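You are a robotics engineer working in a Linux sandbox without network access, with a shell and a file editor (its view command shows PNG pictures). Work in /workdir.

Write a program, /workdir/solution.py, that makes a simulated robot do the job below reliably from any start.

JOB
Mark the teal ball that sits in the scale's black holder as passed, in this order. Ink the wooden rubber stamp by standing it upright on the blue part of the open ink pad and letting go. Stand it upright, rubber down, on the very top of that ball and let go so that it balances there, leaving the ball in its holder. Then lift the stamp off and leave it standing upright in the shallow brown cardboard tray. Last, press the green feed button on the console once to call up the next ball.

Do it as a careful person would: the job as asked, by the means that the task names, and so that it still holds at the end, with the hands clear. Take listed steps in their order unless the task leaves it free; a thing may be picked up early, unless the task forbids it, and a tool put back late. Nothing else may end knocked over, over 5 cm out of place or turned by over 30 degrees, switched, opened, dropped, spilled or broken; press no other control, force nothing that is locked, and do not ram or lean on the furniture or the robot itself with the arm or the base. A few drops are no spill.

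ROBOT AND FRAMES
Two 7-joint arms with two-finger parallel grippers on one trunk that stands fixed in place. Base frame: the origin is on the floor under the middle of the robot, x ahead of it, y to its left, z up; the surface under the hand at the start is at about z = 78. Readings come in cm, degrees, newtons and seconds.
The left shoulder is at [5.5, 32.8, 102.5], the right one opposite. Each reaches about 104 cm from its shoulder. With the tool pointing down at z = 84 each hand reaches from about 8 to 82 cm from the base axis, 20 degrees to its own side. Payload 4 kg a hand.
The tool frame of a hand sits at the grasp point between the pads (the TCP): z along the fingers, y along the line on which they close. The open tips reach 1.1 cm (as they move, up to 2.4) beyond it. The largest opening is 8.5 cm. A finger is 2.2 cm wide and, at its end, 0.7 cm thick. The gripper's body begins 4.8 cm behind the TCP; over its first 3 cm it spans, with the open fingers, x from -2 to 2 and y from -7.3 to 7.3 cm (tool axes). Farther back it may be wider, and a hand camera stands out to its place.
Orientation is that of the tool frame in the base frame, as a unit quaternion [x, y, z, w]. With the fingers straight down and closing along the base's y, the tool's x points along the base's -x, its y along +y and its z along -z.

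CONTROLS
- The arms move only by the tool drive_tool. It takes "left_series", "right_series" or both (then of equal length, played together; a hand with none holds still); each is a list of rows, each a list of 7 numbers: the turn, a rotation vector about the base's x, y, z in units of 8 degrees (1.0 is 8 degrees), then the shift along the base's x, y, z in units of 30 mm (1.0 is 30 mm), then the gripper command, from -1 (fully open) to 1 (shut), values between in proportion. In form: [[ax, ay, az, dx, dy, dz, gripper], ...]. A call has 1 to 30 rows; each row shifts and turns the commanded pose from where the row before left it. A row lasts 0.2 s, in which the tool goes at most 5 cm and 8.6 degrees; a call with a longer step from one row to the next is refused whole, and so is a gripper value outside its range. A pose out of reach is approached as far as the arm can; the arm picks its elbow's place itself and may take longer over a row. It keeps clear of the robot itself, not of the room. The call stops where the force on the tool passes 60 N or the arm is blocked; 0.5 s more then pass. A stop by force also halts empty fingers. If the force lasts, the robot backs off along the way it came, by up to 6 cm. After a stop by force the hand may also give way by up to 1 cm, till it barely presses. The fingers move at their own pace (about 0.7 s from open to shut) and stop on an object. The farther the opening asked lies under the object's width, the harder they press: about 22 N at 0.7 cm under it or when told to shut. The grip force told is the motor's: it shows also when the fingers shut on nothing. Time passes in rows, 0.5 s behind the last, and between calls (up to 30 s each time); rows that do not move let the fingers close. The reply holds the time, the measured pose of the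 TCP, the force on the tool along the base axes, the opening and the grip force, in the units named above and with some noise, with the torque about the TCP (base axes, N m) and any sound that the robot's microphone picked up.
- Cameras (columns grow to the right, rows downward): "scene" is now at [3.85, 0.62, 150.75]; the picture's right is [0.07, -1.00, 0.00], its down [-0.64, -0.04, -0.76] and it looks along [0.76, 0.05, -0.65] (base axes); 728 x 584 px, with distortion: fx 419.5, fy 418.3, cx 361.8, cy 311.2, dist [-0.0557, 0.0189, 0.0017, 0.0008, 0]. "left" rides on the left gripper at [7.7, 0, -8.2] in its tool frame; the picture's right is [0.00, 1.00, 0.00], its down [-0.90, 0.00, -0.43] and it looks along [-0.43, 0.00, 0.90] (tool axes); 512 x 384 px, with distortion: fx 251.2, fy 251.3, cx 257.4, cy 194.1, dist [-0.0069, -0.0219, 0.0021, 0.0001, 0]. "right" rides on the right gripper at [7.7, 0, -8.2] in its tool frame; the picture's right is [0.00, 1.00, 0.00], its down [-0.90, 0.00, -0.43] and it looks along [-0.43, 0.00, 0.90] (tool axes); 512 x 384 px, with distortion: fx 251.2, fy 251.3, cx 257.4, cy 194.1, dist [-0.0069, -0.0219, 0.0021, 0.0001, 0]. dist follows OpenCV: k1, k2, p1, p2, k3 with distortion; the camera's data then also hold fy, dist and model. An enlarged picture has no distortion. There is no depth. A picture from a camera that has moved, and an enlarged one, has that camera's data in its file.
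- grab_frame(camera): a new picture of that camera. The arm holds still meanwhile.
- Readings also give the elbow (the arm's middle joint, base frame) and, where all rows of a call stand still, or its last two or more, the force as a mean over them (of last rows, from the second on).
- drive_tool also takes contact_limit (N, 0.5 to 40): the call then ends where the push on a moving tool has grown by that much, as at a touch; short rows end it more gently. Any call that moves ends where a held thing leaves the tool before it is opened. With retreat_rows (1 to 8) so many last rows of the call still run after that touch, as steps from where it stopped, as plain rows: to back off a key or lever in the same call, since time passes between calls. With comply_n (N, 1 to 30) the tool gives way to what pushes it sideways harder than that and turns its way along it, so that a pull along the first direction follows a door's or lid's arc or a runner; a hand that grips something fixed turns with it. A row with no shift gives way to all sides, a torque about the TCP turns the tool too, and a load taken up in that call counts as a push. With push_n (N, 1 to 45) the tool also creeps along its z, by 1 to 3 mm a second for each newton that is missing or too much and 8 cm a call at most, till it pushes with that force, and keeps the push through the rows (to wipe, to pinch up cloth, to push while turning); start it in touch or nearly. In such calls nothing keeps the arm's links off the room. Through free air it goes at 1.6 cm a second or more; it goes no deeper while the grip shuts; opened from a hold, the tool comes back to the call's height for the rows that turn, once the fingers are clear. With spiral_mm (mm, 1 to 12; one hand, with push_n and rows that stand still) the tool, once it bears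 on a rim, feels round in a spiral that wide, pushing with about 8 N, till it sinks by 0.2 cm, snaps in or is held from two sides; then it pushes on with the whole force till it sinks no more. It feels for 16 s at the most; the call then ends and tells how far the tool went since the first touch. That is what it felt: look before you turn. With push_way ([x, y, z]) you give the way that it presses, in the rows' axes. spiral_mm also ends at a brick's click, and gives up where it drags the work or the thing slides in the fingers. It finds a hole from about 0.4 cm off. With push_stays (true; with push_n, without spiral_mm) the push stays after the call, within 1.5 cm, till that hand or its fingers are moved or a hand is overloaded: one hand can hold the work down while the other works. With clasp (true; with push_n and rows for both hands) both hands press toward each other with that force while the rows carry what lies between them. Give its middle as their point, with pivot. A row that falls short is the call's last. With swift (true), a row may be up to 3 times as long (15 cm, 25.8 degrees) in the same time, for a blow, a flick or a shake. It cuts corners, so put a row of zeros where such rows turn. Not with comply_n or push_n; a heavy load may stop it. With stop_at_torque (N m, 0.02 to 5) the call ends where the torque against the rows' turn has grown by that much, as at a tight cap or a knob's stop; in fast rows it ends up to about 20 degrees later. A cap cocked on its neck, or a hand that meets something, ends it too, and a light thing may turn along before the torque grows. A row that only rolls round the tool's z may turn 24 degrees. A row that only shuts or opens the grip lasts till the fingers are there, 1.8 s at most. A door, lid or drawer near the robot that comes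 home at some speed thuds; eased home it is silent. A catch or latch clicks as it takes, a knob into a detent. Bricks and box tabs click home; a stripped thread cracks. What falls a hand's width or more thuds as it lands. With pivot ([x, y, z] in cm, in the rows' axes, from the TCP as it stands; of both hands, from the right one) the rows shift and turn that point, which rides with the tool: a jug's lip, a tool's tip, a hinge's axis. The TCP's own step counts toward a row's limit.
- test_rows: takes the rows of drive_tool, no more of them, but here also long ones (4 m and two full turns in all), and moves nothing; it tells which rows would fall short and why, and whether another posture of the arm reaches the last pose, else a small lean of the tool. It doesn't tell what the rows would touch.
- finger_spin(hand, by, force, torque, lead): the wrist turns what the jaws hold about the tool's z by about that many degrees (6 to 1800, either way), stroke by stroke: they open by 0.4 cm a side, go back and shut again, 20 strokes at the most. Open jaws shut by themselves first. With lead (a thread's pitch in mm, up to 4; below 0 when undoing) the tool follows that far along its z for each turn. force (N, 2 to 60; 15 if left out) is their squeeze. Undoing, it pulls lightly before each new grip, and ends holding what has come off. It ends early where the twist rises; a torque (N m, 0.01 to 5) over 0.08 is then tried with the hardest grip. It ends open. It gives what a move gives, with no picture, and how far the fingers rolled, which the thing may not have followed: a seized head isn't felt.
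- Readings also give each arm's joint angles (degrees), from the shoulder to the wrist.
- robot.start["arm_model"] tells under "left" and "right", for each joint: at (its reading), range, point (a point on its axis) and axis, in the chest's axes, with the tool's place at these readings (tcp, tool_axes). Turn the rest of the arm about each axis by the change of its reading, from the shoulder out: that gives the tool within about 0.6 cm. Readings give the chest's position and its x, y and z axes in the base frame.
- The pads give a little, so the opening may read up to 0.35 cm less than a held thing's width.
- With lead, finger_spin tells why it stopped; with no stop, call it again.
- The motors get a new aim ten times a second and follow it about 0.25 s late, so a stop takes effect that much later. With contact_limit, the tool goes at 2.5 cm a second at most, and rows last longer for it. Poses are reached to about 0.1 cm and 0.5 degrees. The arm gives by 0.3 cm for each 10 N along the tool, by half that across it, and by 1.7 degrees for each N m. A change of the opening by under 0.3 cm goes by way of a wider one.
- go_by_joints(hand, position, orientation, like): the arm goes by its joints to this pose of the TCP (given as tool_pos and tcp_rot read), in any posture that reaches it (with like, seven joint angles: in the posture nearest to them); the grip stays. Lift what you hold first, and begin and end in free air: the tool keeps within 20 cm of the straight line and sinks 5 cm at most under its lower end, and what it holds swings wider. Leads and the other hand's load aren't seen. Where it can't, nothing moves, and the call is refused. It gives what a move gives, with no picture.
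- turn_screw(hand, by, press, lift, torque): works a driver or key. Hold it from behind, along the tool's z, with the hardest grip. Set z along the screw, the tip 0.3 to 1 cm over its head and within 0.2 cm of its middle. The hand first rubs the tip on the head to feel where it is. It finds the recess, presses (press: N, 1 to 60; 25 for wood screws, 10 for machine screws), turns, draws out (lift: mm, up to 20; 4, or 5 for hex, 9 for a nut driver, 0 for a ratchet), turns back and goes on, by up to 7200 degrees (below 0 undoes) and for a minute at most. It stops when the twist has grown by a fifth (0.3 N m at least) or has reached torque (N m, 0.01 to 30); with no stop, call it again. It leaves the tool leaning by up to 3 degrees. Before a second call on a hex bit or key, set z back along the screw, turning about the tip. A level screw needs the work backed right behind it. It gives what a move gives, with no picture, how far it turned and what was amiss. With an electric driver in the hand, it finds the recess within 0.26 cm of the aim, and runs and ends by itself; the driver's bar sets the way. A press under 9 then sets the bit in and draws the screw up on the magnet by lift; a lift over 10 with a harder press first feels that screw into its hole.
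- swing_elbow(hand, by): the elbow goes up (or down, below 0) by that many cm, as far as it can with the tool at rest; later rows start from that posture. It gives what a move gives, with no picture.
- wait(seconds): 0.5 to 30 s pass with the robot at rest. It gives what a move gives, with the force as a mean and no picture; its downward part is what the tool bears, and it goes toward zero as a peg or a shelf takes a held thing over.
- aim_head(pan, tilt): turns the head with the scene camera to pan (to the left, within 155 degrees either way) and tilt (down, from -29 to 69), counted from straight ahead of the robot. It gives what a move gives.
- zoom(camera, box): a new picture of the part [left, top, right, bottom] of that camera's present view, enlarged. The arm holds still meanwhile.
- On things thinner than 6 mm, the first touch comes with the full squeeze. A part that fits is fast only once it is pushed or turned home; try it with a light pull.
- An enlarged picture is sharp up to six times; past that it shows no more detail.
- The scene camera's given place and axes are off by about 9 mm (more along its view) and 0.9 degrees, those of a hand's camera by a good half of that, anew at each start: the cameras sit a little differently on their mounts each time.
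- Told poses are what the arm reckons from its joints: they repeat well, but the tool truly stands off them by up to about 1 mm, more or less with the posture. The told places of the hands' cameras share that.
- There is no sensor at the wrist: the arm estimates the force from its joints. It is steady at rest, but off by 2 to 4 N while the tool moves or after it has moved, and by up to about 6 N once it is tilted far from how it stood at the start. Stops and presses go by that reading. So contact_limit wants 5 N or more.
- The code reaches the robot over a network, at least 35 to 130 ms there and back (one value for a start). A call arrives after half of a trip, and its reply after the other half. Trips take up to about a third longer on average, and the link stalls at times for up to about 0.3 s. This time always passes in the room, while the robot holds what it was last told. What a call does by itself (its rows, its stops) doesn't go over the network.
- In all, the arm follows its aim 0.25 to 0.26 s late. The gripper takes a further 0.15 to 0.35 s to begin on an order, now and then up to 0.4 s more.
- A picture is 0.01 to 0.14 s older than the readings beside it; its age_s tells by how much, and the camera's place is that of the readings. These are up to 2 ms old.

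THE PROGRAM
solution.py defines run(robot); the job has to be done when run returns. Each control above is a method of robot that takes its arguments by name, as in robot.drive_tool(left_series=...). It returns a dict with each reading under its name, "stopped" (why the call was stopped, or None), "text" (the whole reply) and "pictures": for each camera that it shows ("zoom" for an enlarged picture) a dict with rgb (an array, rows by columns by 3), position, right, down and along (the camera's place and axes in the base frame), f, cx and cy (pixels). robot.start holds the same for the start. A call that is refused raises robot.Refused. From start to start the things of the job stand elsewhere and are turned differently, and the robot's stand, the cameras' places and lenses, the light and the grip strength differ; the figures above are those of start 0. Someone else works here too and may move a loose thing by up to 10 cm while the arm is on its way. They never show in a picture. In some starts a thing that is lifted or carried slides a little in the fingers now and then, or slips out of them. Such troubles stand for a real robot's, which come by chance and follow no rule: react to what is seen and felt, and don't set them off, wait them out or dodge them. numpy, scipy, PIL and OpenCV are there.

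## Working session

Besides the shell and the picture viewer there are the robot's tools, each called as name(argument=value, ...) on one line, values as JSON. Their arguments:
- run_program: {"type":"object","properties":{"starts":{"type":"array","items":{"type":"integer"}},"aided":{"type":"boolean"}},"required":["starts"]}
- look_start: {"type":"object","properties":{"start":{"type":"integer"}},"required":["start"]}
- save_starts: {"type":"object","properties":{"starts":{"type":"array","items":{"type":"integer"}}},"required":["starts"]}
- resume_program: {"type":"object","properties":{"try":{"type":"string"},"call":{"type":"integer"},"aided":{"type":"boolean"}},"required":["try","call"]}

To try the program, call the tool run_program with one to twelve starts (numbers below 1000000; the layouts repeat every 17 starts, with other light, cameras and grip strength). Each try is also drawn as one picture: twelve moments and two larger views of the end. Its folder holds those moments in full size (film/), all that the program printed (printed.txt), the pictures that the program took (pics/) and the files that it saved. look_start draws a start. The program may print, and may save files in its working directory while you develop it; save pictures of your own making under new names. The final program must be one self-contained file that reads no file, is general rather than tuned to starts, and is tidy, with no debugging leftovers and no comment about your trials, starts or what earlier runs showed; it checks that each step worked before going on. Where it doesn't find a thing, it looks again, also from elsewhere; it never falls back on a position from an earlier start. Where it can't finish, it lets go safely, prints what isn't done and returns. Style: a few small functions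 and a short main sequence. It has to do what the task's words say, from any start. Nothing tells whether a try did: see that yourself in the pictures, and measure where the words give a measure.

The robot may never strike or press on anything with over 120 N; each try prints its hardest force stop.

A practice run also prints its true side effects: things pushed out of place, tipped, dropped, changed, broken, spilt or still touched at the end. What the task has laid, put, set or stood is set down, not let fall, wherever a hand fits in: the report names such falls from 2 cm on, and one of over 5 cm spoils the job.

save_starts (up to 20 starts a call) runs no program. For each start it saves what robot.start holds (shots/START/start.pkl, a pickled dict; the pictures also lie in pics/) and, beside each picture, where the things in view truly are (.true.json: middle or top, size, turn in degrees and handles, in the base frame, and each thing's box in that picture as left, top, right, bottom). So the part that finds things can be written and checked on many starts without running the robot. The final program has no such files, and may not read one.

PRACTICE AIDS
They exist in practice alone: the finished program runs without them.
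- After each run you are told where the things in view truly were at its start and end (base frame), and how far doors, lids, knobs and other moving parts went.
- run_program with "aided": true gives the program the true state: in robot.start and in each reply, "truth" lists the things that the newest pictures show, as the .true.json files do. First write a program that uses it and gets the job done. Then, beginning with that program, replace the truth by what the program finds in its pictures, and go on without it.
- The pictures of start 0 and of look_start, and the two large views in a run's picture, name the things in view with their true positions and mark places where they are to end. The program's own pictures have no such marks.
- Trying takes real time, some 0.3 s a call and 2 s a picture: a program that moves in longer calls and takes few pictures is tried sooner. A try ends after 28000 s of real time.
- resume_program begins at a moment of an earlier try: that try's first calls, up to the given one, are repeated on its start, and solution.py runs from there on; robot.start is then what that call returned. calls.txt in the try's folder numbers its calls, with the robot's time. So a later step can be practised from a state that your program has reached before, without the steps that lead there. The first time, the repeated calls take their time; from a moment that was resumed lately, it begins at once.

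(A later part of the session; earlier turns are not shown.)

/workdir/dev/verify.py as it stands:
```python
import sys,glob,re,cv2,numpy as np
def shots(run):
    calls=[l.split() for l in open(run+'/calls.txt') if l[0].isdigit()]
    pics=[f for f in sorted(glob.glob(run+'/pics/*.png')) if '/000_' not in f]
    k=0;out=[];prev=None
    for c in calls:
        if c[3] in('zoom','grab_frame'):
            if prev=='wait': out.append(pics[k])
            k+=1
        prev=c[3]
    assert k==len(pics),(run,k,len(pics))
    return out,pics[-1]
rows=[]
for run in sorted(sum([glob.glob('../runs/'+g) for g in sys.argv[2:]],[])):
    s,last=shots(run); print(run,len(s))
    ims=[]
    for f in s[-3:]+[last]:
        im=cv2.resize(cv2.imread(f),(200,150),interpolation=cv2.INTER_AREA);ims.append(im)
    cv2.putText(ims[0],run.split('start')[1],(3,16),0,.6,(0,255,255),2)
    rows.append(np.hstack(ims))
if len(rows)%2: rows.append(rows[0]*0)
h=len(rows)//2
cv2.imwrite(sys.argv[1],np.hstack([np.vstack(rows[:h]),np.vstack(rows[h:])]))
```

View /workdir/dev/v023.png

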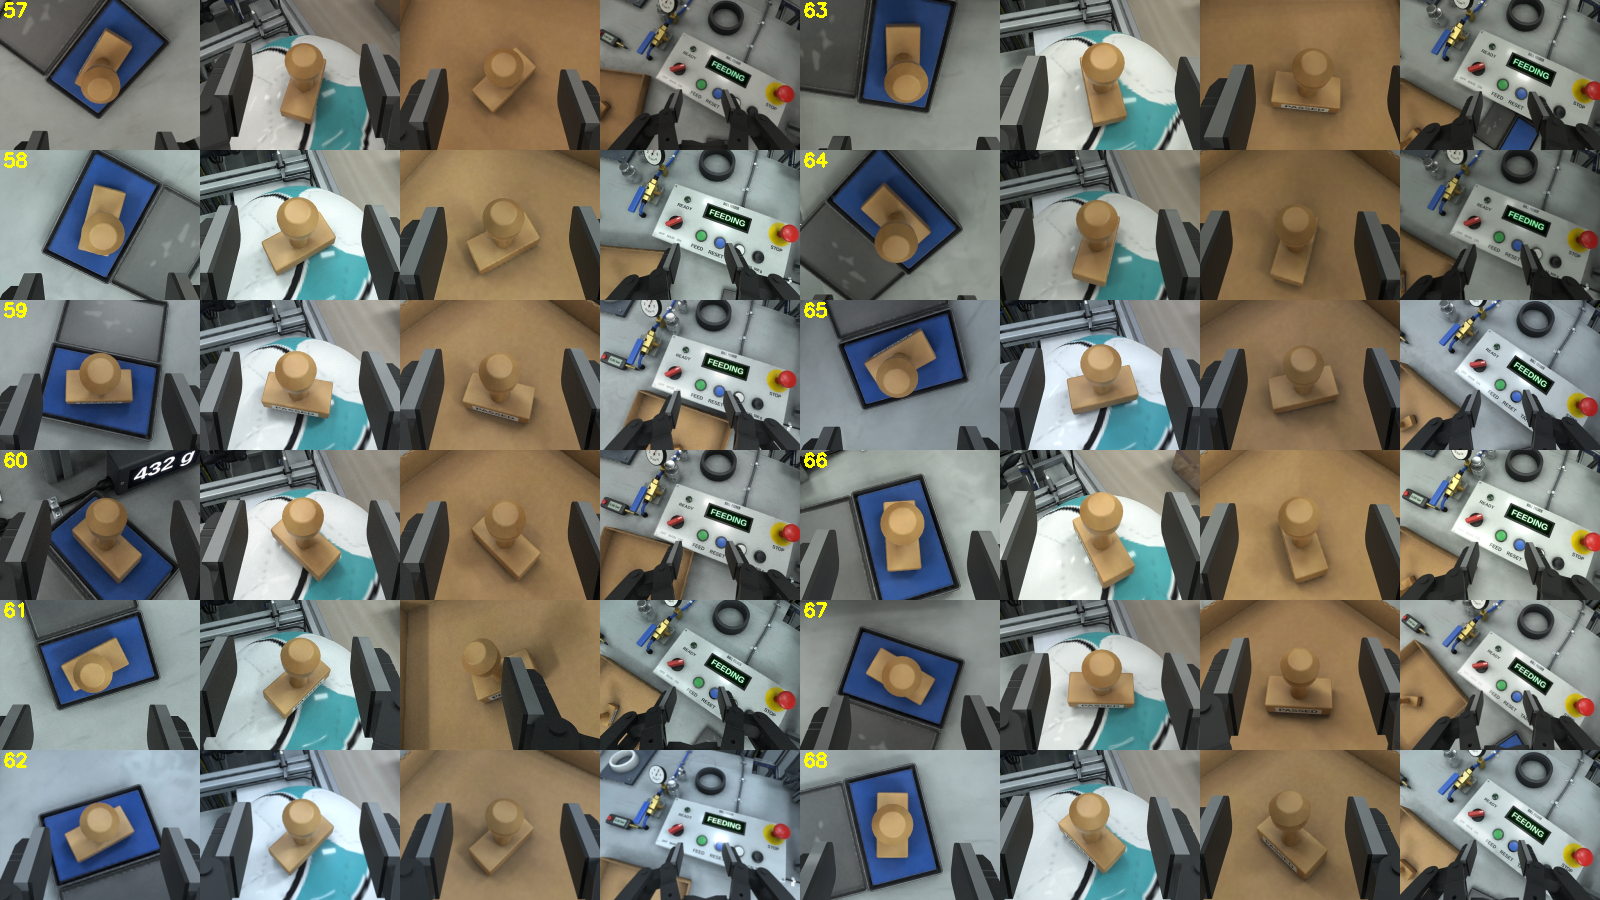

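run_program(starts=[69,70,71,72,73,574,1875,4076,9277,20478,77779,654321], aided=false)

```text
start 69: the program ran to its end; ended at 178 s after 109 calls; force stops 0; side effects: none; picture: runs/024_start69/film.png
truly, at the start (base frame, cm): rubber stamp middle [38.4, -13.9, 81.7], turned -35.0 degrees; ink pad top [44.2, 4.9, 79.4], turned -175.0 degrees; soccer ball middle [69.8, -16.9, 113.0], turned -90.0 degrees; box lid top [47.8, 25.2, 78.4], turned 90.0 degrees; feed button middle [65.8, 18.5, 83.9], slid to -0.0 (shut 0.0, open 0.4); scale ball holder middle [69.9, -16.9, 100.5], slid to 0.06 (shut -0.1, open 0.4); box lid middle [47.8, 25.2, 80.0], turned 90.0 degrees; main switch middle [66.6, 25.5, 84.5], turned to 90.0 degrees (shut 0.0, open 90.0); air valve lever middle [69.1, 37.0, 84.0], turned to 90.0 degrees (shut 0.0, open 90.0); ink pad middle [44.5, 1.3, 78.8], turned -175.0 degrees; emergency stop middle [72.9, 0.5, 85.9], slid to 0.0 (shut 0.0, open 0.8); calibrate button middle [65.8, 4.4, 83.9], slid to -0.0 (shut 0.0, open 0.4); index card middle [43.0, -48.0, 78.1], turned -87.0 degrees
truly, at the end (base frame, cm): rubber stamp middle [47.8, 25.4, 82.1], turned 76.0 degrees; ink pad top [44.2, 4.9, 79.4], turned -175.0 degrees; soccer ball middle [69.8, -16.9, 113.0], turned -90.0 degrees; box lid top [47.8, 25.2, 78.4], turned 90.0 degrees; feed button middle [65.8, 18.5, 83.9], slid to -0.0 (shut 0.0, open 0.4); reset button middle [65.8, 13.8, 83.9], slid to -0.0 (shut 0.0, open 0.4); main switch middle [66.6, 25.5, 84.5], turned to 90.0 degrees (shut 0.0, open 90.0); tare button middle [65.8, 9.1, 83.9], slid to -0.0 (shut 0.0, open 0.4); calibrate button middle [65.8, 4.4, 83.9], slid to -0.0 (shut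 0.0, open 0.4); emergency stop middle [72.9, 0.5, 85.9], slid to 0.0 (shut 0.0, open 0.8); air valve lever middle [69.1, 37.0, 84.0], turned to 90.0 degrees (shut 0.0, open 90.0); box lid middle [47.8, 25.2, 80.0], turned 90.0 degrees; ink pad middle [44.5, 1.3, 78.8], turned -175.0 degrees; ball stand middle [90.0, 22.0, 79.4], turned -90.0 degrees; test weight middle [81.0, 40.1, 80.9], turned -90.0 degrees; scale ball holder middle [69.9, -16.9, 100.5], slid to 0.06 (shut -0.1, open 0.4)
truly, parts that move: feed button slides from 0 (shut) to 4 (open) mm: -0 at the start, -0 to 4 on the way, -0 at the end; scale ball holder slides from -1 (shut) to 4 (open) mm: 0.6 at the start, 0.6 to 0.7 on the way, 0.6 at the end; main switch turns from 0 (shut) to 90 (open) degrees: 90 at the start, 90 to 90 on the way, 90 at the end; air valve lever turns from 0 (shut) to 90 (open) degrees: 90 at the start, 90 to 90 on the way, 90 at the end; emergency stop slides from 0 (shut) to 8 (open) mm: 0 at the start, 0 to 0 on the way, 0 at the end; calibrate button slides from 0 (shut) to 4 (open) mm: -0 at the start, -0 to -0 on the way, -0 at the end; tare button slides from 0 (shut) to 4 (open) mm: -0 at the start, -0 to -0 on the way, -0 at the end; reset button slides from 0 (shut) to 4 (open) mm: -0 at the start, -0 to -0 on the way, -0 at the end

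start 70: the program ran to its end; ended at 186 s after 110 calls; force stops 0; side effects: none; picture: runs/024_start70/film.png
truly, at the start (base frame, cm): rubber stamp middle [36.8, -11.0, 81.7], turned 110.0 degrees; ink pad top [42.7, 4.9, 79.4], turned 68.0 degrees; soccer ball middle [69.8, -21.9, 113.0], turned -90.0 degrees; box lid top [46.4, 30.8, 78.4], turned 90.0 degrees; feed button middle [65.8, 13.5, 83.9], slid to -0.0 (shut 0.0, open 0.4); scale ball holder middle [69.9, -21.9, 100.5], slid to 0.06 (shut -0.1, open 0.4); box lid middle [46.4, 30.8, 80.0], turned 90.0 degrees; calibrate button middle [65.8, -0.6, 83.9], slid to -0.0 (shut 0.0, open 0.4); emergency stop middle [72.9, -4.5, 85.9], slid to 0.0 (shut 0.0, open 0.8); main switch middle [66.6, 20.5, 84.5], turned to 90.0 degrees (shut 0.0, open 90.0); air valve lever middle [69.1, 32.0, 84.0], turned to 90.0 degrees (shut 0.0, open 90.0); tare button middle [65.8, 4.1, 83.9], slid to -0.0 (shut 0.0, open 0.4); ink pad middle [39.3, 6.2, 78.8], turned 68.0 degrees
truly, at the end (base frame, cm): rubber stamp middle [46.4, 30.9, 82.1], turned 136.0 degrees; ink pad top [42.7, 4.8, 79.4], turned 68.0 degrees; soccer ball middle [69.8, -21.9, 113.0], turned -90.0 degrees; box lid top [46.4, 30.8, 78.4], turned 90.0 degrees; feed button middle [65.8, 13.5, 83.9], slid to -0.0 (shut 0.0, open 0.4); reset button middle [65.8, 8.8, 83.9], slid to -0.0 (shut 0.0, open 0.4); main switch middle [66.6, 20.5, 84.5], turned to 90.0 degrees (shut 0.0, open 90.0); tare button middle [65.8, 4.1, 83.9], slid to -0.0 (shut 0.0, open 0.4); calibrate button middle [65.8, -0.6, 83.9], slid to -0.0 (shut 0.0, open 0.4); emergency stop middle [72.9, -4.5, 85.9], slid to 0.0 (shut 0.0, open 0.8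); air valve lever middle [69.1, 32.0, 84.0], turned to 90.0 degrees (shut 0.0, open 90.0); ink pad middle [39.3, 6.1, 78.8], turned 68.0 degrees; box lid middle [46.4, 30.8, 80.0], turned 90.0 degrees; ball stand middle [90.0, 17.0, 79.4], turned -90.0 degrees; test weight middle [81.0, 36.3, 80.9], turned -90.0 degrees; scale ball holder middle [69.9, -21.9, 100.5], slid to 0.06 (shut -0.1, open 0.4)
truly, parts that move: feed button slides from 0 (shut) to 4 (open) mm: -0 at the start, -0 to 4 on the way, -0 at the end; scale ball holder slides from -1 (shut) to 4 (open) mm: 0.6 at the start, 0.6 to 0.7 on the way, 0.6 at the end; calibrate button slides from 0 (shut) to 4 (open) mm: -0 at the start, -0 to -0 on the way, -0 at the end; emergency stop slides from 0 (shut) to 8 (open) mm: 0 at the start, 0 to 0 on the way, 0 at the end; main switch turns from 0 (shut) to 90 (open) degrees: 90 at the start, 90 to 90 on the way, 90 at the end; air valve lever turns from 0 (shut) to 90 (open) degrees: 90 at the start, 90 to 90 on the way, 90 at the end; tare button slides from 0 (shut) to 4 (open) mm: -0 at the start, -0 to -0 on the way, -0 at the end; reset button slides from 0 (shut) to 4 (open) mm: -0 at the start, -0 to -0 on the way, -0 at the end

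start 71: the program ran to its end; ended at 170 s after 107 calls; force stops 0; side effects: none; picture: runs/024_start71/film.png
truly, at the start (base frame, cm): rubber stamp middle [46.6, -24.5, 81.7], turned 81.0 degrees; ink pad top [48.9, -8.3, 79.4], turned -24.0 degrees; soccer ball middle [74.8, -26.9, 113.0], turned -90.0 degrees; box lid top [49.0, 33.7, 78.4], turned -102.0 degrees; feed button middle [70.8, 8.5, 83.9], slid to -0.0 (shut 0.0, open 0.4); scale ball holder middle [74.9, -26.9, 100.5], slid to 0.06 (shut -0.1, open 0.4); box lid middle [49.0, 33.7, 80.0], turned -102.0 degrees; ink pad middle [50.3, -5.0, 78.8], turned -24.0 degrees; calibrate button middle [70.8, -5.6, 83.9], slid to -0.0 (shut 0.0, open 0.4); emergency stop middle [77.9, -9.5, 85.9], slid to 0.0 (shut 0.0, open 0.8); tare button middle [70.8, -0.9, 83.9], slid to -0.0 (shut 0.0, open 0.4)
truly, at the end (base frame, cm): rubber stamp middle [49.0, 33.8, 82.1], turned -132.0 degrees; ink pad top [48.9, -8.4, 79.4], turned -24.0 degrees; soccer ball middle [74.8, -26.9, 113.0], turned -90.0 degrees; box lid top [49.0, 33.7, 78.4], turned -102.0 degrees; feed button middle [70.8, 8.5, 83.9], slid to -0.0 (shut 0.0, open 0.4); reset button middle [70.8, 3.8, 83.9], slid to -0.0 (shut 0.0, open 0.4); main switch middle [71.6, 15.5, 84.5], turned to 90.0 degrees (shut 0.0, open 90.0); tare button middle [70.8, -0.9, 83.9], slid to -0.0 (shut 0.0, open 0.4); calibrate button middle [70.8, -5.6, 83.9], slid to -0.0 (shut 0.0, open 0.4); emergency stop middle [77.9, -9.5, 85.9], slid to 0.0 (shut 0.0, open 0.8); air valve lever middle [74.1, 27.0, 84.0], turned to 90.0 degrees (shut 0.0, open 90.0); ink pad middle [50.3, -5.1, 78.8], turned -24.0 degrees; ball stand middle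 [95.0, 12.0, 79.4], turned -90.0 degrees; test weight middle [86.0, 31.9, 80.9], turned -90.0 degrees; scale ball holder middle [74.9, -26.9, 100.5], slid to 0.06 (shut -0.1, open 0.4); box lid middle [49.0, 33.7, 80.0], turned -102.0 degrees
truly, parts that move: feed button slides from 0 (shut) to 4 (open) mm: -0 at the start, -0 to 4 on the way, -0 at the end; scale ball holder slides from -1 (shut) to 4 (open) mm: 0.6 at the start, 0.6 to 0.7 on the way, 0.6 at the end; calibrate button slides from 0 (shut) to 4 (open) mm: -0 at the start, -0 to -0 on the way, -0 at the end; emergency stop slides from 0 (shut) to 8 (open) mm: 0 at the start, 0 to 0 on the way, 0 at the end; tare button slides from 0 (shut) to 4 (open) mm: -0 at the start, -0 to -0 on the way, -0 at the end; reset button slides from 0 (shut) to 4 (open) mm: -0 at the start, -0 to -0 on the way, -0 at the end; main switch turns from 0 (shut) to 90 (open) degrees: 90 at the start, 90 to 90 on the way, 90 at the end; air valve lever turns from 0 (shut) to 90 (open) degrees: 90 at the start, 90 to 90 on the way, 90 at the end

start 72: the program ran to its end; ended at 250 s after 152 calls; force stops 0; side effects: none; picture: runs/024_start72/film.png
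truly, at the start (base frame, cm): rubber stamp middle [40.0, -19.0, 81.7], turned -9.0 degrees; ink pad top [59.7, -1.3, 79.4], turned 22.0 degrees; soccer ball middle [74.8, -21.9, 113.0], turned -90.0 degrees; box lid top [46.1, 29.0, 78.4], turned -90.0 degrees; feed button middle [70.8, 13.5, 83.9], slid to -0.0 (shut 0.0, open 0.4); scale ball holder middle [74.9, -21.9, 100.5], slid to 0.06 (shut -0.1, open 0.4); box lid middle [46.1, 29.0, 80.0], turned -90.0 degrees; ink pad middle [58.3, 2.1, 78.8], turned 22.0 degrees; calibrate button middle [70.8, -0.6, 83.9], slid to -0.0 (shut 0.0, open 0.4); emergency stop middle [77.9, -4.5, 85.9], slid to 0.0 (shut 0.0, open 0.8)
truly, at the end (base frame, cm): rubber stamp middle [45.6, 29.0, 82.1], turned -17.0 degrees; ink pad top [59.7, -1.2, 79.4], turned 22.0 degrees; soccer ball middle [74.8, -21.9, 113.0], turned -90.0 degrees; box lid top [46.1, 29.0, 78.4], turned -90.0 degrees; feed button middle [70.8, 13.5, 83.9], slid to -0.0 (shut 0.0, open 0.4); reset button middle [70.8, 8.8, 83.9], slid to -0.0 (shut 0.0, open 0.4); tare button middle [70.8, 4.1, 83.9], slid to -0.0 (shut 0.0, open 0.4); main switch middle [71.6, 20.5, 84.5], turned to 90.0 degrees (shut 0.0, open 90.0); calibrate button middle [70.8, -0.6, 83.9], slid to -0.0 (shut 0.0, open 0.4); emergency stop middle [77.9, -4.5, 85.9], slid to 0.0 (shut 0.0, open 0.8); ink pad middle [58.4, 2.2, 78.8], turned 22.0 degrees; air valve lever middle [74.1, 32.0, 84.0], turned to 90.0 degrees (shut 0.0, open 90.0); ball stand middle [95.0, 17.0, 79.4], turned -90.0 degrees; box lid middle [46.1, 29.0, 80.0], turned -90.0 degrees; scale ball holder middle [74.9, -21.9, 100.5], slid to 0.06 (shut -0.1, open 0.4); test weight middle [80.1, 40.5, 80.9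], turned -90.0 degrees
truly, parts that move: feed button slides from 0 (shut) to 4 (open) mm: -0 at the start, -0 to 4 on the way, -0 at the end; scale ball holder slides from -1 (shut) to 4 (open) mm: 0.6 at the start, 0.6 to 0.8 on the way, 0.6 at the end; calibrate button slides from 0 (shut) to 4 (open) mm: -0 at the start, -0 to -0 on the way, -0 at the end; emergency stop slides from 0 (shut) to 8 (open) mm: 0 at the start, 0 to 0 on the way, 0 at the end; tare button slides from 0 (shut) to 4 (open) mm: -0 at the start, -0 to -0 on the way, -0 at the end; reset button slides from 0 (shut) to 4 (open) mm: -0 at the start, -0 to -0 on the way, -0 at the end; main switch turns from 0 (shut) to 90 (open) degrees: 90 at the start, 90 to 90 on the way, 90 at the end; air valve lever turns from 0 (shut) to 90 (open) degrees: 90 at the start, 90 to 90 on the way, 90 at the end
ink_stamp: the stamp slipped out of the fingers
stow_stamp: the stamp slipped out of the fingers

start 73: the program ran to its end; ended at 158 s after 102 calls; force stops 0; side effects: none; picture: runs/024_start73/film.png
truly, at the start (base frame, cm): rubber stamp middle [44.1, -14.8, 81.7], turned 93.0 degrees; ink pad top [49.8, 4.9, 79.4], turned -92.0 degrees; soccer ball middle [74.8, -21.9, 113.0], turned -90.0 degrees; box lid top [48.1, 26.3, 78.4], turned 172.0 degrees; feed button middle [70.8, 13.5, 83.9], slid to -0.0 (shut 0.0, open 0.4); scale ball holder middle [74.9, -21.9, 100.5], slid to 0.06 (shut -0.1, open 0.4); box lid middle [48.1, 26.3, 80.0], turned 172.0 degrees; calibrate button middle [70.8, -0.6, 83.9], slid to -0.0 (shut 0.0, open 0.4); emergency stop middle [77.9, -4.5, 85.9], slid to 0.0 (shut 0.0, open 0.8); ink pad middle [53.4, 4.8, 78.8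], turned -92.0 degrees
truly, at the end (base frame, cm): rubber stamp middle [48.0, 26.1, 82.1], turned 155.0 degrees; ink pad top [49.8, 5.0, 79.4], turned -92.0 degrees; soccer ball middle [74.8, -21.9, 113.0], turned -90.0 degrees; box lid top [48.1, 26.3, 78.4], turned 172.0 degrees; feed button middle [70.8, 13.5, 83.9], slid to -0.0 (shut 0.0, open 0.4); reset button middle [70.8, 8.8, 83.9], slid to -0.0 (shut 0.0, open 0.4); main switch middle [71.6, 20.5, 84.5], turned to 90.0 degrees (shut 0.0, open 90.0); tare button middle [70.8, 4.1, 83.9], slid to -0.0 (shut 0.0, open 0.4); calibrate button middle [70.8, -0.6, 83.9], slid to -0.0 (shut 0.0, open 0.4); emergency stop middle [77.9, -4.5, 85.9], slid to 0.0 (shut 0.0, open 0.8); air valve lever middle [74.1, 32.0, 84.0], turned to 90.0 degrees (shut 0.0, open 90.0); ink pad middle [53.4, 4.9, 78.8], turned -92.0 degrees; box lid middle [48.1, 26.3, 80.0], turned 172.0 degrees; ball stand middle [95.0, 17.0, 79.4], turned -90.0 degrees; scale ball holder middle [74.9, -21.9, 100.5], slid to 0.06 (shut -0.1, open 0.4); test weight middle [86.0, 37.5, 80.9], turned -90.0 degrees
truly, parts that move: feed button slides from 0 (shut) to 4 (open) mm: -0 at the start, -0 to 4 on the way, -0 at the end; scale ball holder slides from -1 (shut) to 4 (open) mm: 0.6 at the start, 0.6 to 0.7 on the way, 0.6 at the end; calibrate button slides from 0 (shut) to 4 (open) mm: -0 at the start, -0 to -0 on the way, -0 at the end; emergency stop slides from 0 (shut) to 8 (open) mm: 0 at the start, 0 to 0 on the way, 0 at the end; tare button slides from 0 (shut) to 4 (open) mm: -0 at the start, -0 to -0 on the way, -0 at the end; reset button slides from 0 (shut) to 4 (open) mm: -0 at the start, -0 to -0 on the way, -0 at the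 end; main switch turns from 0 (shut) to 90 (open) degrees: 90 at the start, 90 to 90 on the way, 90 at the end; air valve lever turns from 0 (shut) to 90 (open) degrees: 90 at the start, 90 to 90 on the way, 90 at the end

start 574: the program ran to its end; ended at 172 s after 107 calls; force stops 0; side effects: none; picture: runs/024_start574/film.png
truly, at the start (base frame, cm): rubber stamp middle [47.7, -22.9, 81.7], turned -100.0 degrees; ink pad top [51.2, 5.3, 79.4], turned 127.0 degrees; soccer ball middle [79.8, -21.9, 113.0], turned -90.0 degrees; box lid top [53.3, 33.9, 78.4], turned -3.0 degrees; feed button middle [75.8, 13.5, 83.9], slid to -0.0 (shut 0.0, open 0.4); scale ball holder middle [79.9, -21.9, 100.5], slid to 0.06 (shut -0.1, open 0.4); box lid middle [53.3, 33.9, 80.0], turned -3.0 degrees; ink pad middle [48.3, 3.1, 78.8], turned 127.0 degrees
truly, at the end (base frame, cm): rubber stamp middle [53.3, 34.1, 82.1], turned 27.0 degrees; ink pad top [51.2, 5.3, 79.4], turned 127.0 degrees; soccer ball middle [79.8, -21.9, 113.0], turned -90.0 degrees; box lid top [53.3, 33.9, 78.4], turned -3.0 degrees; feed button middle [75.8, 13.5, 83.9], slid to -0.0 (shut 0.0, open 0.4); reset button middle [75.8, 8.8, 83.9], slid to -0.0 (shut 0.0, open 0.4); tare button middle [75.8, 4.1, 83.9], slid to -0.0 (shut 0.0, open 0.4); main switch middle [76.6, 20.5, 84.5], turned to 90.0 degrees (shut 0.0, open 90.0); calibrate button middle [75.8, -0.6, 83.9], slid to -0.0 (shut 0.0, open 0.4); emergency stop middle [82.9, -4.5, 85.9], slid to 0.0 (shut 0.0, open 0.8); air valve lever middle [79.1, 32.0, 84.0], turned to 90.0 degrees (shut 0.0, open 90.0); ink pad middle [48.3, 3.1, 78.8], turned 127.0 degrees; ball stand middle [100.0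, 17.0, 79.4], turned -90.0 degrees; box lid middle [53.3, 33.9, 80.0], turned -3.0 degrees; scale ball holder middle [79.9, -21.9, 100.5], slid to 0.06 (shut -0.1, open 0.4); test weight middle [87.1, 40.5, 80.9], turned -90.0 degrees
truly, parts that move: feed button slides from 0 (shut) to 4 (open) mm: -0 at the start, -0 to 4 on the way, -0 at the end; scale ball holder slides from -1 (shut) to 4 (open) mm: 0.6 at the start, 0.6 to 0.7 on the way, 0.6 at the end; calibrate button slides from 0 (shut) to 4 (open) mm: -0 at the start, -0 to -0 on the way, -0 at the end; emergency stop slides from 0 (shut) to 8 (open) mm: 0 at the start, 0 to 0 on the way, 0 at the end; tare button slides from 0 (shut) to 4 (open) mm: -0 at the start, -0 to -0 on the way, -0 at the end; reset button slides from 0 (shut) to 4 (open) mm: -0 at the start, -0 to -0 on the way, -0 at the end; main switch turns from 0 (shut) to 90 (open) degrees: 90 at the start, 90 to 90 on the way, 90 at the end; air valve lever turns from 0 (shut) to 90 (open) degrees: 90 at the start, 90 to 90 on the way, 90 at the end

start 1875: the program ran to its end; ended at 158 s after 101 calls; force stops 0; side effects: none; picture: runs/024_start1875/film.png
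truly, at the start (base frame, cm): rubber stamp middle [44.1, -14.8, 81.7], turned 93.0 degrees; ink pad top [49.8, 4.9, 79.4], turned -92.0 degrees; soccer ball middle [74.8, -21.9, 113.0], turned -90.0 degrees; box lid top [48.1, 26.3, 78.4], turned 172.0 degrees; feed button middle [70.8, 13.5, 83.9], slid to -0.0 (shut 0.0, open 0.4); scale ball holder middle [74.9, -21.9, 100.5], slid to 0.06 (shut -0.1, open 0.4); box lid middle [48.1, 26.3, 80.0], turned 172.0 degrees; calibrate button middle [70.8, -0.6, 83.9], slid to -0.0 (shut 0.0, open 0.4); emergency stop middle [77.9, -4.5, 85.9], slid to 0.0 (shut 0.0, open 0.8); ink pad middle [53.4, 4.8, 78.8], turned -92.0 degrees
truly, at the end (base frame, cm): rubber stamp middle [48.2, 26.4, 82.1], turned 156.0 degrees; ink pad top [49.8, 4.9, 79.4], turned -92.0 degrees; soccer ball middle [74.8, -21.9, 113.0], turned -90.0 degrees; box lid top [48.1, 26.3, 78.4], turned 172.0 degrees; feed button middle [70.8, 13.5, 83.9], slid to -0.0 (shut 0.0, open 0.4); reset button middle [70.8, 8.8, 83.9], slid to -0.0 (shut 0.0, open 0.4); tare button middle [70.8, 4.1, 83.9], slid to -0.0 (shut 0.0, open 0.4); main switch middle [71.6, 20.5, 84.5], turned to 90.0 degrees (shut 0.0, open 90.0); calibrate button middle [70.8, -0.6, 83.9], slid to -0.0 (shut 0.0, open 0.4); emergency stop middle [77.9, -4.5, 85.9], slid to 0.0 (shut 0.0, open 0.8); air valve lever middle [74.1, 32.0, 84.0], turned to 90.0 degrees (shut 0.0, open 90.0); ink pad middle [53.4, 4.8, 78.8], turned -92.0 degrees; box lid middle [48.1, 26.3, 80.0], turned 172.0 degrees; ball stand middle [95.0, 17.0, 79.4], turned -90.0 degrees; scale ball holder middle [74.9, -21.9, 100.5], slid to 0.06 (shut -0.1, open 0.4); test weight middle [86.0, 37.5, 80.9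], turned -90.0 degrees
truly, parts that move: feed button slides from 0 (shut) to 4 (open) mm: -0 at the start, -0 to 4 on the way, -0 at the end; scale ball holder slides from -1 (shut) to 4 (open) mm: 0.6 at the start, 0.6 to 0.7 on the way, 0.6 at the end; calibrate button slides from 0 (shut) to 4 (open) mm: -0 at the start, -0 to -0 on the way, -0 at the end; emergency stop slides from 0 (shut) to 8 (open) mm: 0 at the start, 0 to 0 on the way, 0 at the end; tare button slides from 0 (shut) to 4 (open) mm: -0 at the start, -0 to -0 on the way, -0 at the end; reset button slides from 0 (shut) to 4 (open) mm: -0 at the start, -0 to -0 on the way, -0 at the end; main switch turns from 0 (shut) to 90 (open) degrees: 90 at the start, 90 to 90 on the way, 90 at the end; air valve lever turns from 0 (shut) to 90 (open) degrees: 90 at the start, 90 to 90 on the way, 90 at the end

start 4076: the program ran to its end; ended at 154 s after 101 calls; force stops 0; side effects: none; picture: runs/024_start4076/film.png
truly, at the start (base frame, cm): rubber stamp middle [47.7, -22.9, 81.7], turned -100.0 degrees; ink pad top [51.2, 5.3, 79.4], turned 127.0 degrees; soccer ball middle [79.8, -21.9, 113.0], turned -90.0 degrees; box lid top [53.3, 33.9, 78.4], turned -3.0 degrees; feed button middle [75.8, 13.5, 83.9], slid to -0.0 (shut 0.0, open 0.4); scale ball holder middle [79.9, -21.9, 100.5], slid to 0.06 (shut -0.1, open 0.4); box lid middle [53.3, 33.9, 80.0], turned -3.0 degrees; ink pad middle [48.3, 3.1, 78.8], turned 127.0 degrees
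truly, at the end (base frame, cm): rubber stamp middle [54.2, 34.3, 82.1], turned 28.0 degrees; ink pad top [51.2, 5.3, 79.4], turned 127.0 degrees; soccer ball middle [79.8, -21.9, 113.0], turned -90.0 degrees; box lid top [53.2, 33.8, 78.4], turned -3.0 degrees; feed button middle [75.8, 13.5, 83.9], slid to -0.0 (shut 0.0, open 0.4); reset button middle [75.8, 8.8, 83.9], slid to -0.0 (shut 0.0, open 0.4); main switch middle [76.6, 20.5, 84.5], turned to 90.0 degrees (shut 0.0, open 90.0); tare button middle [75.8, 4.1, 83.9], slid to -0.0 (shut 0.0, open 0.4); calibrate button middle [75.8, -0.6, 83.9], slid to -0.0 (shut 0.0, open 0.4); emergency stop middle [82.9, -4.5, 85.9], slid to 0.0 (shut 0.0, open 0.8); air valve lever middle [79.1, 32.0, 84.0], turned to 90.0 degrees (shut 0.0, open 90.0); ink pad middle [48.3, 3.1, 78.8], turned 127.0 degrees; ball stand middle [100.0, 17.0, 79.4], turned -90.0 degrees; box lid middle [53.2, 33.8, 80.0], turned -3.0 degrees; scale ball holder middle [79.9, -21.9, 100.5], slid to 0.06 (shut -0.1, open 0.4); test weight middle [87.1, 40.5, 80.9], turned -90.0 degrees
truly, parts that move: feed button slides from 0 (shut) to 4 (open) mm: -0 at the start, -0 to 4 on the way, -0 at the end; scale ball holder slides from -1 (shut) to 4 (open) mm: 0.6 at the start, 0.6 to 0.7 on the way, 0.6 at the end; calibrate button slides from 0 (shut) to 4 (open) mm: -0 at the start, -0 to -0 on the way, -0 at the end; emergency stop slides from 0 (shut) to 8 (open) mm: 0 at the start, 0 to 0 on the way, 0 at the end; tare button slides from 0 (shut) to 4 (open) mm: -0 at the start, -0 to -0 on the way, -0 at the end; reset button slides from 0 (shut) to 4 (open) mm: -0 at the start, -0 to -0 on the way, -0 at the end; main switch turns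 from 0 (shut) to 90 (open) degrees: 90 at the start, 90 to 90 on the way, 90 at the end; air valve lever turns from 0 (shut) to 90 (open) degrees: 90 at the start, 90 to 90 on the way, 90 at the end

start 9277: the program ran to its end; ended at 174 s after 106 calls; force stops 0; side effects: none; picture: runs/024_start9277/film.png
truly, at the start (base frame, cm): rubber stamp middle [46.7, -3.4, 81.7], turned -121.0 degrees; ink pad top [59.8, 3.5, 79.4], turned -7.0 degrees; soccer ball middle [74.8, -21.9, 113.0], turned -90.0 degrees; box lid top [47.1, 29.0, 78.4], turned -90.0 degrees; feed button middle [70.8, 13.5, 83.9], slid to -0.0 (shut 0.0, open 0.4); scale ball holder middle [74.9, -21.9, 100.5], slid to 0.06 (shut -0.1, open 0.4); box lid middle [47.1, 29.0, 80.0], turned -90.0 degrees; calibrate button middle [70.8, -0.6, 83.9], slid to -0.0 (shut 0.0, open 0.4); emergency stop middle [77.9, -4.5, 85.9], slid to 0.0 (shut 0.0, open 0.8)
truly, at the end (base frame, cm): rubber stamp middle [47.2, 29.3, 82.1], turned -120.0 degrees; ink pad top [59.8, 3.5, 79.4], turned -7.0 degrees; soccer ball middle [74.8, -21.9, 113.0], turned -90.0 degrees; box lid top [47.1, 29.0, 78.4], turned -90.0 degrees; feed button middle [70.8, 13.5, 83.9], slid to -0.0 (shut 0.0, open 0.4); reset button middle [70.8, 8.8, 83.9], slid to -0.0 (shut 0.0, open 0.4); main switch middle [71.6, 20.5, 84.5], turned to 90.0 degrees (shut 0.0, open 90.0); tare button middle [70.8, 4.1, 83.9], slid to -0.0 (shut 0.0, open 0.4); calibrate button middle [70.8, -0.6, 83.9], slid to -0.0 (shut 0.0, open 0.4); ink pad middle [60.2, 7.1, 78.8], turned -7.0 degrees; emergency stop middle [77.9, -4.5, 85.9], slid to 0.0 (shut 0.0, open 0.8); air valve lever middle [74.1, 32.0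, 84.0], turned to 90.0 degrees (shut 0.0, open 90.0); box lid middle [47.1, 29.0, 80.0], turned -90.0 degrees; ball stand middle [95.0, 17.0, 79.4], turned -90.0 degrees; scale ball holder middle [74.9, -21.9, 100.5], slid to 0.06 (shut -0.1, open 0.4); test weight middle [81.1, 40.5, 80.9], turned -90.0 degrees
truly, parts that move: feed button slides from 0 (shut) to 4 (open) mm: -0 at the start, -0 to 4 on the way, -0 at the end; scale ball holder slides from -1 (shut) to 4 (open) mm: 0.6 at the start, 0.6 to 0.7 on the way, 0.6 at the end; calibrate button slides from 0 (shut) to 4 (open) mm: -0 at the start, -0 to -0 on the way, -0 at the end; emergency stop slides from 0 (shut) to 8 (open) mm: 0 at the start, 0 to 0 on the way, 0 at the end; tare button slides from 0 (shut) to 4 (open) mm: -0 at the start, -0 to -0 on the way, -0 at the end; reset button slides from 0 (shut) to 4 (open) mm: -0 at the start, -0 to -0 on the way, -0 at the end; main switch turns from 0 (shut) to 90 (open) degrees: 90 at the start, 90 to 90 on the way, 90 at the end; air valve lever turns from 0 (shut) to 90 (open) degrees: 90 at the start, 90 to 90 on the way, 90 at the end

start 20478: the program ran to its end; ended at 422 s after 217 calls; force stops 0; side effects: stamp tipped; picture: runs/024_start20478/film.png
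truly, at the start (base frame, cm): rubber stamp middle [45.7, -9.8, 81.7], turned -82.0 degrees; ink pad top [56.2, 0.5, 79.4], turned -94.0 degrees; soccer ball middle [79.8, -21.9, 113.0], turned -90.0 degrees; box lid top [54.7, 29.6, 78.4], turned -87.0 degrees; feed button middle [75.8, 13.5, 83.9], slid to -0.0 (shut 0.0, open 0.4); scale ball holder middle [79.9, -21.9, 100.5], slid to 0.06 (shut -0.1, open 0.4); box lid middle [54.7, 29.6, 80.0], turned -87.0 degrees; ink pad middle [59.8, 0.3, 78.8], turned -94.0 degrees
truly, at the end (base frame, cm): rubber stamp middle [76.2, -18.5, 81.0], turned -163.0 degrees; ink pad top [56.2, 0.5, 79.4], turned -94.0 degrees; soccer ball middle [79.8, -21.9, 113.0], turned -90.0 degrees; box lid top [54.7, 29.6, 78.4], turned -87.0 degrees; feed button middle [75.8, 13.5, 83.9], slid to -0.0 (shut 0.0, open 0.4); scale ball holder middle [79.9, -21.9, 100.5], slid to 0.06 (shut -0.1, open 0.4); calibrate button middle [75.8, -0.6, 83.9], slid to -0.0 (shut 0.0, open 0.4); ink pad middle [59.8, 0.3, 78.8], turned -94.0 degrees; emergency stop middle [82.9, -4.5, 85.9], slid to 0.0 (shut 0.0, open 0.8); tare button middle [75.8, 4.1, 83.9], slid to -0.0 (shut 0.0, open 0.4); reset button middle [75.8, 8.8, 83.9], slid to -0.0 (shut 0.0, open 0.4)
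truly, parts that move: feed button slides from 0 (shut) to 4 (open) mm: -0 at the start, -0 to -0 on the way, -0 at the end; scale ball holder slides from -1 (shut) to 4 (open) mm: 0.6 at the start, 0.6 to 0.7 on the way, 0.6 at the end; calibrate button slides from 0 (shut) to 4 (open) mm: -0 at the start, -0 to -0 on the way, -0 at the end; emergency stop slides from 0 (shut) to 8 (open) mm: 0 at the start, 0 to 0 on the way, 0 at the end; tare button slides from 0 (shut) to 4 (open) mm: -0 at the start, -0 to -0 on the way, -0 at the end; reset button slides from 0 (shut) to 4 (open) mm: -0 at the start, -0 to -0 on the way, -0 at the end; main switch turns from 0 (shut) to 90 (open) degrees: 90 at the start, 90 to 90 on the way, 90 at the end; air valve lever turns from 0 (shut) to 90 (open) degrees: 90 at the start, 90 to 90 on the way, 90 at the end
stow_stamp: the stamp slipped out of the fingers
stow_stamp: the arm cannot get there
stow_stamp: the arm cannot get there
stow_stamp: the arm cannot get there
stow_stamp: the arm cannot get there
stow_stamp: the arm cannot get there
stow_stamp: the stamp is not to be seen
stow_stamp: the arm cannot get there
stow_stamp: the arm cannot get there
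stow_stamp: the arm cannot get there
stow_stamp: the arm cannot get there
Not done: stow stamp
Not done: press feed

start 77779: the program ran to its end; ended at 230 s after 143 calls; force stops 0; side effects: none; picture: runs/024_start77779/film.png
truly, at the start (base frame, cm): rubber stamp middle [40.0, -19.0, 81.7], turned -9.0 degrees; ink pad top [59.7, -1.3, 79.4], turned 22.0 degrees; soccer ball middle [74.8, -21.9, 113.0], turned -90.0 degrees; box lid top [46.1, 29.0, 78.4], turned -90.0 degrees; feed button middle [70.8, 13.5, 83.9], slid to -0.0 (shut 0.0, open 0.4); scale ball holder middle [74.9, -21.9, 100.5], slid to 0.06 (shut -0.1, open 0.4); box lid middle [46.1, 29.0, 80.0], turned -90.0 degrees; ink pad middle [58.3, 2.1, 78.8], turned 22.0 degrees; calibrate button middle [70.8, -0.6, 83.9], slid to -0.0 (shut 0.0, open 0.4); emergency stop middle [77.9, -4.5, 85.9], slid to 0.0 (shut 0.0, open 0.8)
truly, at the end (base frame, cm): rubber stamp middle [46.2, 29.2, 82.1], turned -104.0 degrees; ink pad top [59.7, -1.3, 79.4], turned 22.0 degrees; soccer ball middle [74.8, -21.9, 113.0], turned -90.0 degrees; box lid top [46.1, 29.0, 78.4], turned -90.0 degrees; feed button middle [70.8, 13.5, 83.9], slid to -0.0 (shut 0.0, open 0.4); reset button middle [70.8, 8.8, 83.9], slid to -0.0 (shut 0.0, open 0.4); main switch middle [71.6, 20.5, 84.5], turned to 90.0 degrees (shut 0.0, open 90.0); tare button middle [70.8, 4.1, 83.9], slid to -0.0 (shut 0.0, open 0.4); calibrate button middle [70.8, -0.6, 83.9], slid to -0.0 (shut 0.0, open 0.4); emergency stop middle [77.9, -4.5, 85.9], slid to 0.0 (shut 0.0, open 0.8); ink pad middle [58.3, 2.1, 78.8], turned 22.0 degrees; air valve lever middle [74.1, 32.0, 84.0], turned to 90.0 degrees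 (shut 0.0, open 90.0); ball stand middle [95.0, 17.0, 79.4], turned -90.0 degrees; box lid middle [46.1, 29.0, 80.0], turned -90.0 degrees; test weight middle [80.1, 40.5, 80.9], turned -90.0 degrees; scale ball holder middle [74.9, -21.9, 100.5], slid to 0.06 (shut -0.1, open 0.4)
truly, parts that move: feed button slides from 0 (shut) to 4 (open) mm: -0 at the start, -0 to 4 on the way, -0 at the end; scale ball holder slides from -1 (shut) to 4 (open) mm: 0.6 at the start, 0.6 to 0.7 on the way, 0.6 at the end; calibrate button slides from 0 (shut) to 4 (open) mm: -0 at the start, -0 to -0 on the way, -0 at the end; emergency stop slides from 0 (shut) to 8 (open) mm: 0 at the start, 0 to 0 on the way, 0 at the end; tare button slides from 0 (shut) to 4 (open) mm: -0 at the start, -0 to -0 on the way, -0 at the end; reset button slides from 0 (shut) to 4 (open) mm: -0 at the start, -0 to -0 on the way, -0 at the end; main switch turns from 0 (shut) to 90 (open) degrees: 90 at the start, 90 to 90 on the way, 90 at the end; air valve lever turns from 0 (shut) to 90 (open) degrees: 90 at the start, 90 to 90 on the way, 90 at the end
mark_ball: the stamp slipped out of the fingers

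start 654321: the program ran to its end; ended at 178 s after 107 calls; force stops 0; side effects: none; picture: runs/024_start654321/film.png
truly, at the start (base frame, cm): rubber stamp middle [42.6, -19.2, 81.7], turned 70.0 degrees; ink pad top [48.8, -2.0, 79.4], turned -160.0 degrees; soccer ball middle [74.8, -16.9, 113.0], turned -90.0 degrees; box lid top [52.0, 20.8, 78.4], turned -90.0 degrees; feed button middle [70.8, 18.5, 83.9], slid to -0.0 (shut 0.0, open 0.4); index card middle [48.0, -48.0, 78.1], turned -87.0 degrees; index card middle [48.0, -65.0, 78.1], turned -92.0 degrees; box lid middle [52.0, 20.8, 80.0], turned -90.0 degrees; lid middle [71.0, -80.0, 99.0], turned -90.0 degrees; scale ball holder middle [74.9, -16.9, 100.5], slid to 0.06 (shut -0.1, open 0.4)
truly, at the end (base frame, cm): rubber stamp middle [52.0, 20.9, 82.1], turned -105.0 degrees; ink pad top [48.9, -2.0, 79.4], turned -160.0 degrees; soccer ball middle [74.8, -16.9, 113.0], turned -90.0 degrees; box lid top [52.0, 20.8, 78.4], turned -90.0 degrees; feed button middle [70.8, 18.5, 83.9], slid to -0.0 (shut 0.0, open 0.4); reset button middle [70.8, 13.8, 83.9], slid to -0.0 (shut 0.0, open 0.4); tare button middle [70.8, 9.1, 83.9], slid to -0.0 (shut 0.0, open 0.4); main switch middle [71.6, 25.5, 84.5], turned to 90.0 degrees (shut 0.0, open 90.0); calibrate button middle [70.8, 4.4, 83.9], slid to -0.0 (shut 0.0, open 0.4); emergency stop middle [77.9, 0.5, 85.9], slid to 0.0 (shut 0.0, open 0.8); box lid middle [52.0, 20.8, 80.0], turned -90.0 degrees; air valve lever middle [74.1, 37.0, 84.0], turned to 90.0 degrees (shut 0.0, open 90.0); test weight middle [86.0, 32.3, 80.9], turned -90.0 degrees; ball stand middle [95.0, 22.0, 79.4], turned -90.0 degrees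; ink pad middle [50.2, -5.4, 78.8], turned -160.0 degrees; pressure gauge middle [69.8, 43.7, 79.1], turned -92.0 degrees
truly, parts that move: feed button slides from 0 (shut) to 4 (open) mm: -0 at the start, -0 to 4 on the way, -0 at the end; scale ball holder slides from -1 (shut) to 4 (open) mm: 0.6 at the start, 0.6 to 0.7 on the way, 0.6 at the end; calibrate button slides from 0 (shut) to 4 (open) mm: -0 at the start, -0 to -0 on the way, -0 at the end; emergency stop slides from 0 (shut) to 8 (open) mm: 0 at the start, 0 to 0 on the way, 0 at the end; tare button slides from 0 (shut) to 4 (open) mm: -0 at the start, -0 to -0 on the way, -0 at the end; reset button slides from 0 (shut) to 4 (open) mm: -0 at the start, -0 to -0 on the way, -0 at the end; main switch turns from 0 (shut) to 90 (open) degrees: 90 at the start, 90 to 90 on the way, 90 at the end; air valve lever turns from 0 (shut) to 90 (open) degrees: 90 at the start, 90 to 90 on the way, 90 at the end
```

```bash
cd /workdir/dev; cmp ../solution.py old/final_023.py && echo same; python3 verify.py v024.png '024_*'; cat ../runs/024_start20478/calls.txt | cut -c1-150 | sed -n 70,220p; ls ../runs/024_start20478/pics/*.png | wc -l
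```

```text
same
../runs/024_start1875 3
../runs/024_start20478 2
../runs/024_start4076 3
../runs/024_start574 3
../runs/024_start654321 3
../runs/024_start69 3
../runs/024_start70 3
../runs/024_start71 3
../runs/024_start72 3
../runs/024_start73 3
../runs/024_start77779 4
../runs/024_start9277 3
70 107.6 s drive_tool
71 107.7 s zoom
72 109.9 s drive_tool
73 111.8 s drive_tool
74 114.0 s drive_tool
75 114.1 s zoom
76 118.6 s go_by_joints
77 120.0 s drive_tool
78 121.4 s drive_tool
79 121.5 s grab_frame
80 121.6 s grab_frame
81 128.8 s go_by_joints
82 128.8 s zoom
83 133.5 s go_by_joints
84 133.6 s grab_frame
85 138.8 s go_by_joints
86 138.9 s zoom
87 141.1 s grab_frame
88 147.8 s go_by_joints
89 147.8 s zoom
90 151.4 s go_by_joints
91 151.5 s grab_frame
92 156.9 s go_by_joints
93 157.0 s zoom
94 159.4 s grab_frame
95 165.8 s go_by_joints
96 165.9 s zoom
97 170.5 s go_by_joints
98 170.6 s grab_frame
99 176.0 s go_by_joints
100 176.1 s zoom
101 178.3 s grab_frame
102 184.1 s go_by_joints
103 184.2 s zoom
104 189.2 s go_by_joints
105 189.2 s grab_frame
106 192.3 s go_by_joints
107 192.4 s zoom
108 194.5 s go_by_joints
109 194.6 s zoom
110 196.1 s grab_frame
111 198.4 s go_by_joints
112 198.5 s zoom
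113 200.1 s grab_frame
114 202.5 s go_by_joints
115 202.6 s zoom
116 204.6 s go_by_joints
117 204.7 s zoom
118 206.9 s go_by_joints
119 206.9 s zoom
120 208.5 s grab_frame
121 210.6 s go_by_joints
122 210.7 s zoom
123 212.2 s grab_frame
124 214.3 s go_by_joints
125 214.4 s zoom
126 215.9 s grab_frame
127 218.0 s go_by_joints
128 218.1 s zoom
129 220.2 s go_by_joints
130 220.3 s zoom
131 222.7 s go_by_joints
132 222.8 s zoom
133 223.9 s grab_frame
134 229.9 s go_by_joints
135 230.0 s zoom
136 235.0 s go_by_joints
137 235.1 s grab_frame
138 239.4 s go_by_joints
139 239.5 s zoom
140 241.4 s grab_frame
141 246.8 s go_by_joints
142 246.9 s zoom
143 250.9 s go_by_joints
144 251.0 s grab_frame
145 255.8 s go_by_joints
146 255.9 s zoom
147 258.3 s grab_frame
148 264.6 s go_by_joints
149 264.7 s zoom
150 269.2 s go_by_joints
151 269.3 s grab_frame
152 274.7 s go_by_joints
153 274.8 s zoom
154 279.1 s go_by_joints
155 279.1 s zoom
156 281.7 s grab_frame
157 288.0 s go_by_joints
158 288.1 s zoom
159 293.5 s go_by_joints
160 293.8 s grab_frame
161 294.5 s grab_frame
162 302.5 s go_by_joints
163 302.6 s zoom
164 308.4 s go_by_joints
165 308.5 s grab_frame
166 313.4 s go_by_joints
167 313.4 s zoom
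168 316.8 s go_by_joints
169 316.9 s zoom
170 318.3 s grab_frame
171 325.1 s go_by_joints
172 325.2 s zoom
173 327.7 s grab_frame
174 333.3 s go_by_joints
175 333.4 s zoom
176 335.8 s grab_frame
177 342.4 s go_by_joints
178 344.5 s go_by_joints
179 344.6 s zoom
180 348.9 s go_by_joints
181 349.0 s grab_frame
182 353.3 s go_by_joints
183 353.4 s zoom
184 355.4 s grab_frame
185 360.9 s go_by_joints
186 361.0 s zoom
187 364.4 s go_by_joints
188 364.5 s grab_frame
189 369.1 s go_by_joints
190 369.2 s zoom
191 371.0 s grab_frame
192 377.3 s go_by_joints
193 377.4 s zoom
194 381.5 s go_by_joints
195 381.6 s grab_frame
196 385.8 s go_by_joints
197 385.9 s zoom
198 387.9 s grab_frame
199 393.1 s go_by_joints
200 393.2 s zoom
201 397.6 s go_by_joints
202 397.7 s grab_frame
203 401.4 s go_by_joints
204 401.5 s zoom
205 403.2 s grab_frame
206 406.1 s go_by_joints
207 406.2 s zoom
208 409.8 s go_by_joints
209 409.9 s zoom
210 410.9 s grab_frame
211 414.3 s go_by_joints
212 414.4 s zoom
213 415.3 s grab_frame
214 419.1 s go_by_joints
215 419.2 s zoom
216 422.4 s go_by_joints
217 422.4 s zoom
113Traceback (most recent call last):
  File "/workdir/dev/verify.py", line 23, in <module>
    cv2.imwrite(sys.argv[1],np.hstack([np.vstack(rows[:h]),np.vstack(rows[h:])]))
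                                       ~~~~~~~~~^^^^^^^^^^
    return _nx.concatenate(arrs, 0, dtype=dtype, casting=casting)
           ~~~~~~~~~~~~~~~^^^^^^^^^^^^^^^^^^^^^^^^^^^^^^^^^^^^^^^
ValueError: all the input array dimensions except for the concatenation axis must match exactly, but along dimension 1, the array at index 0 has size 800 and the array at index 1 has size 600
```

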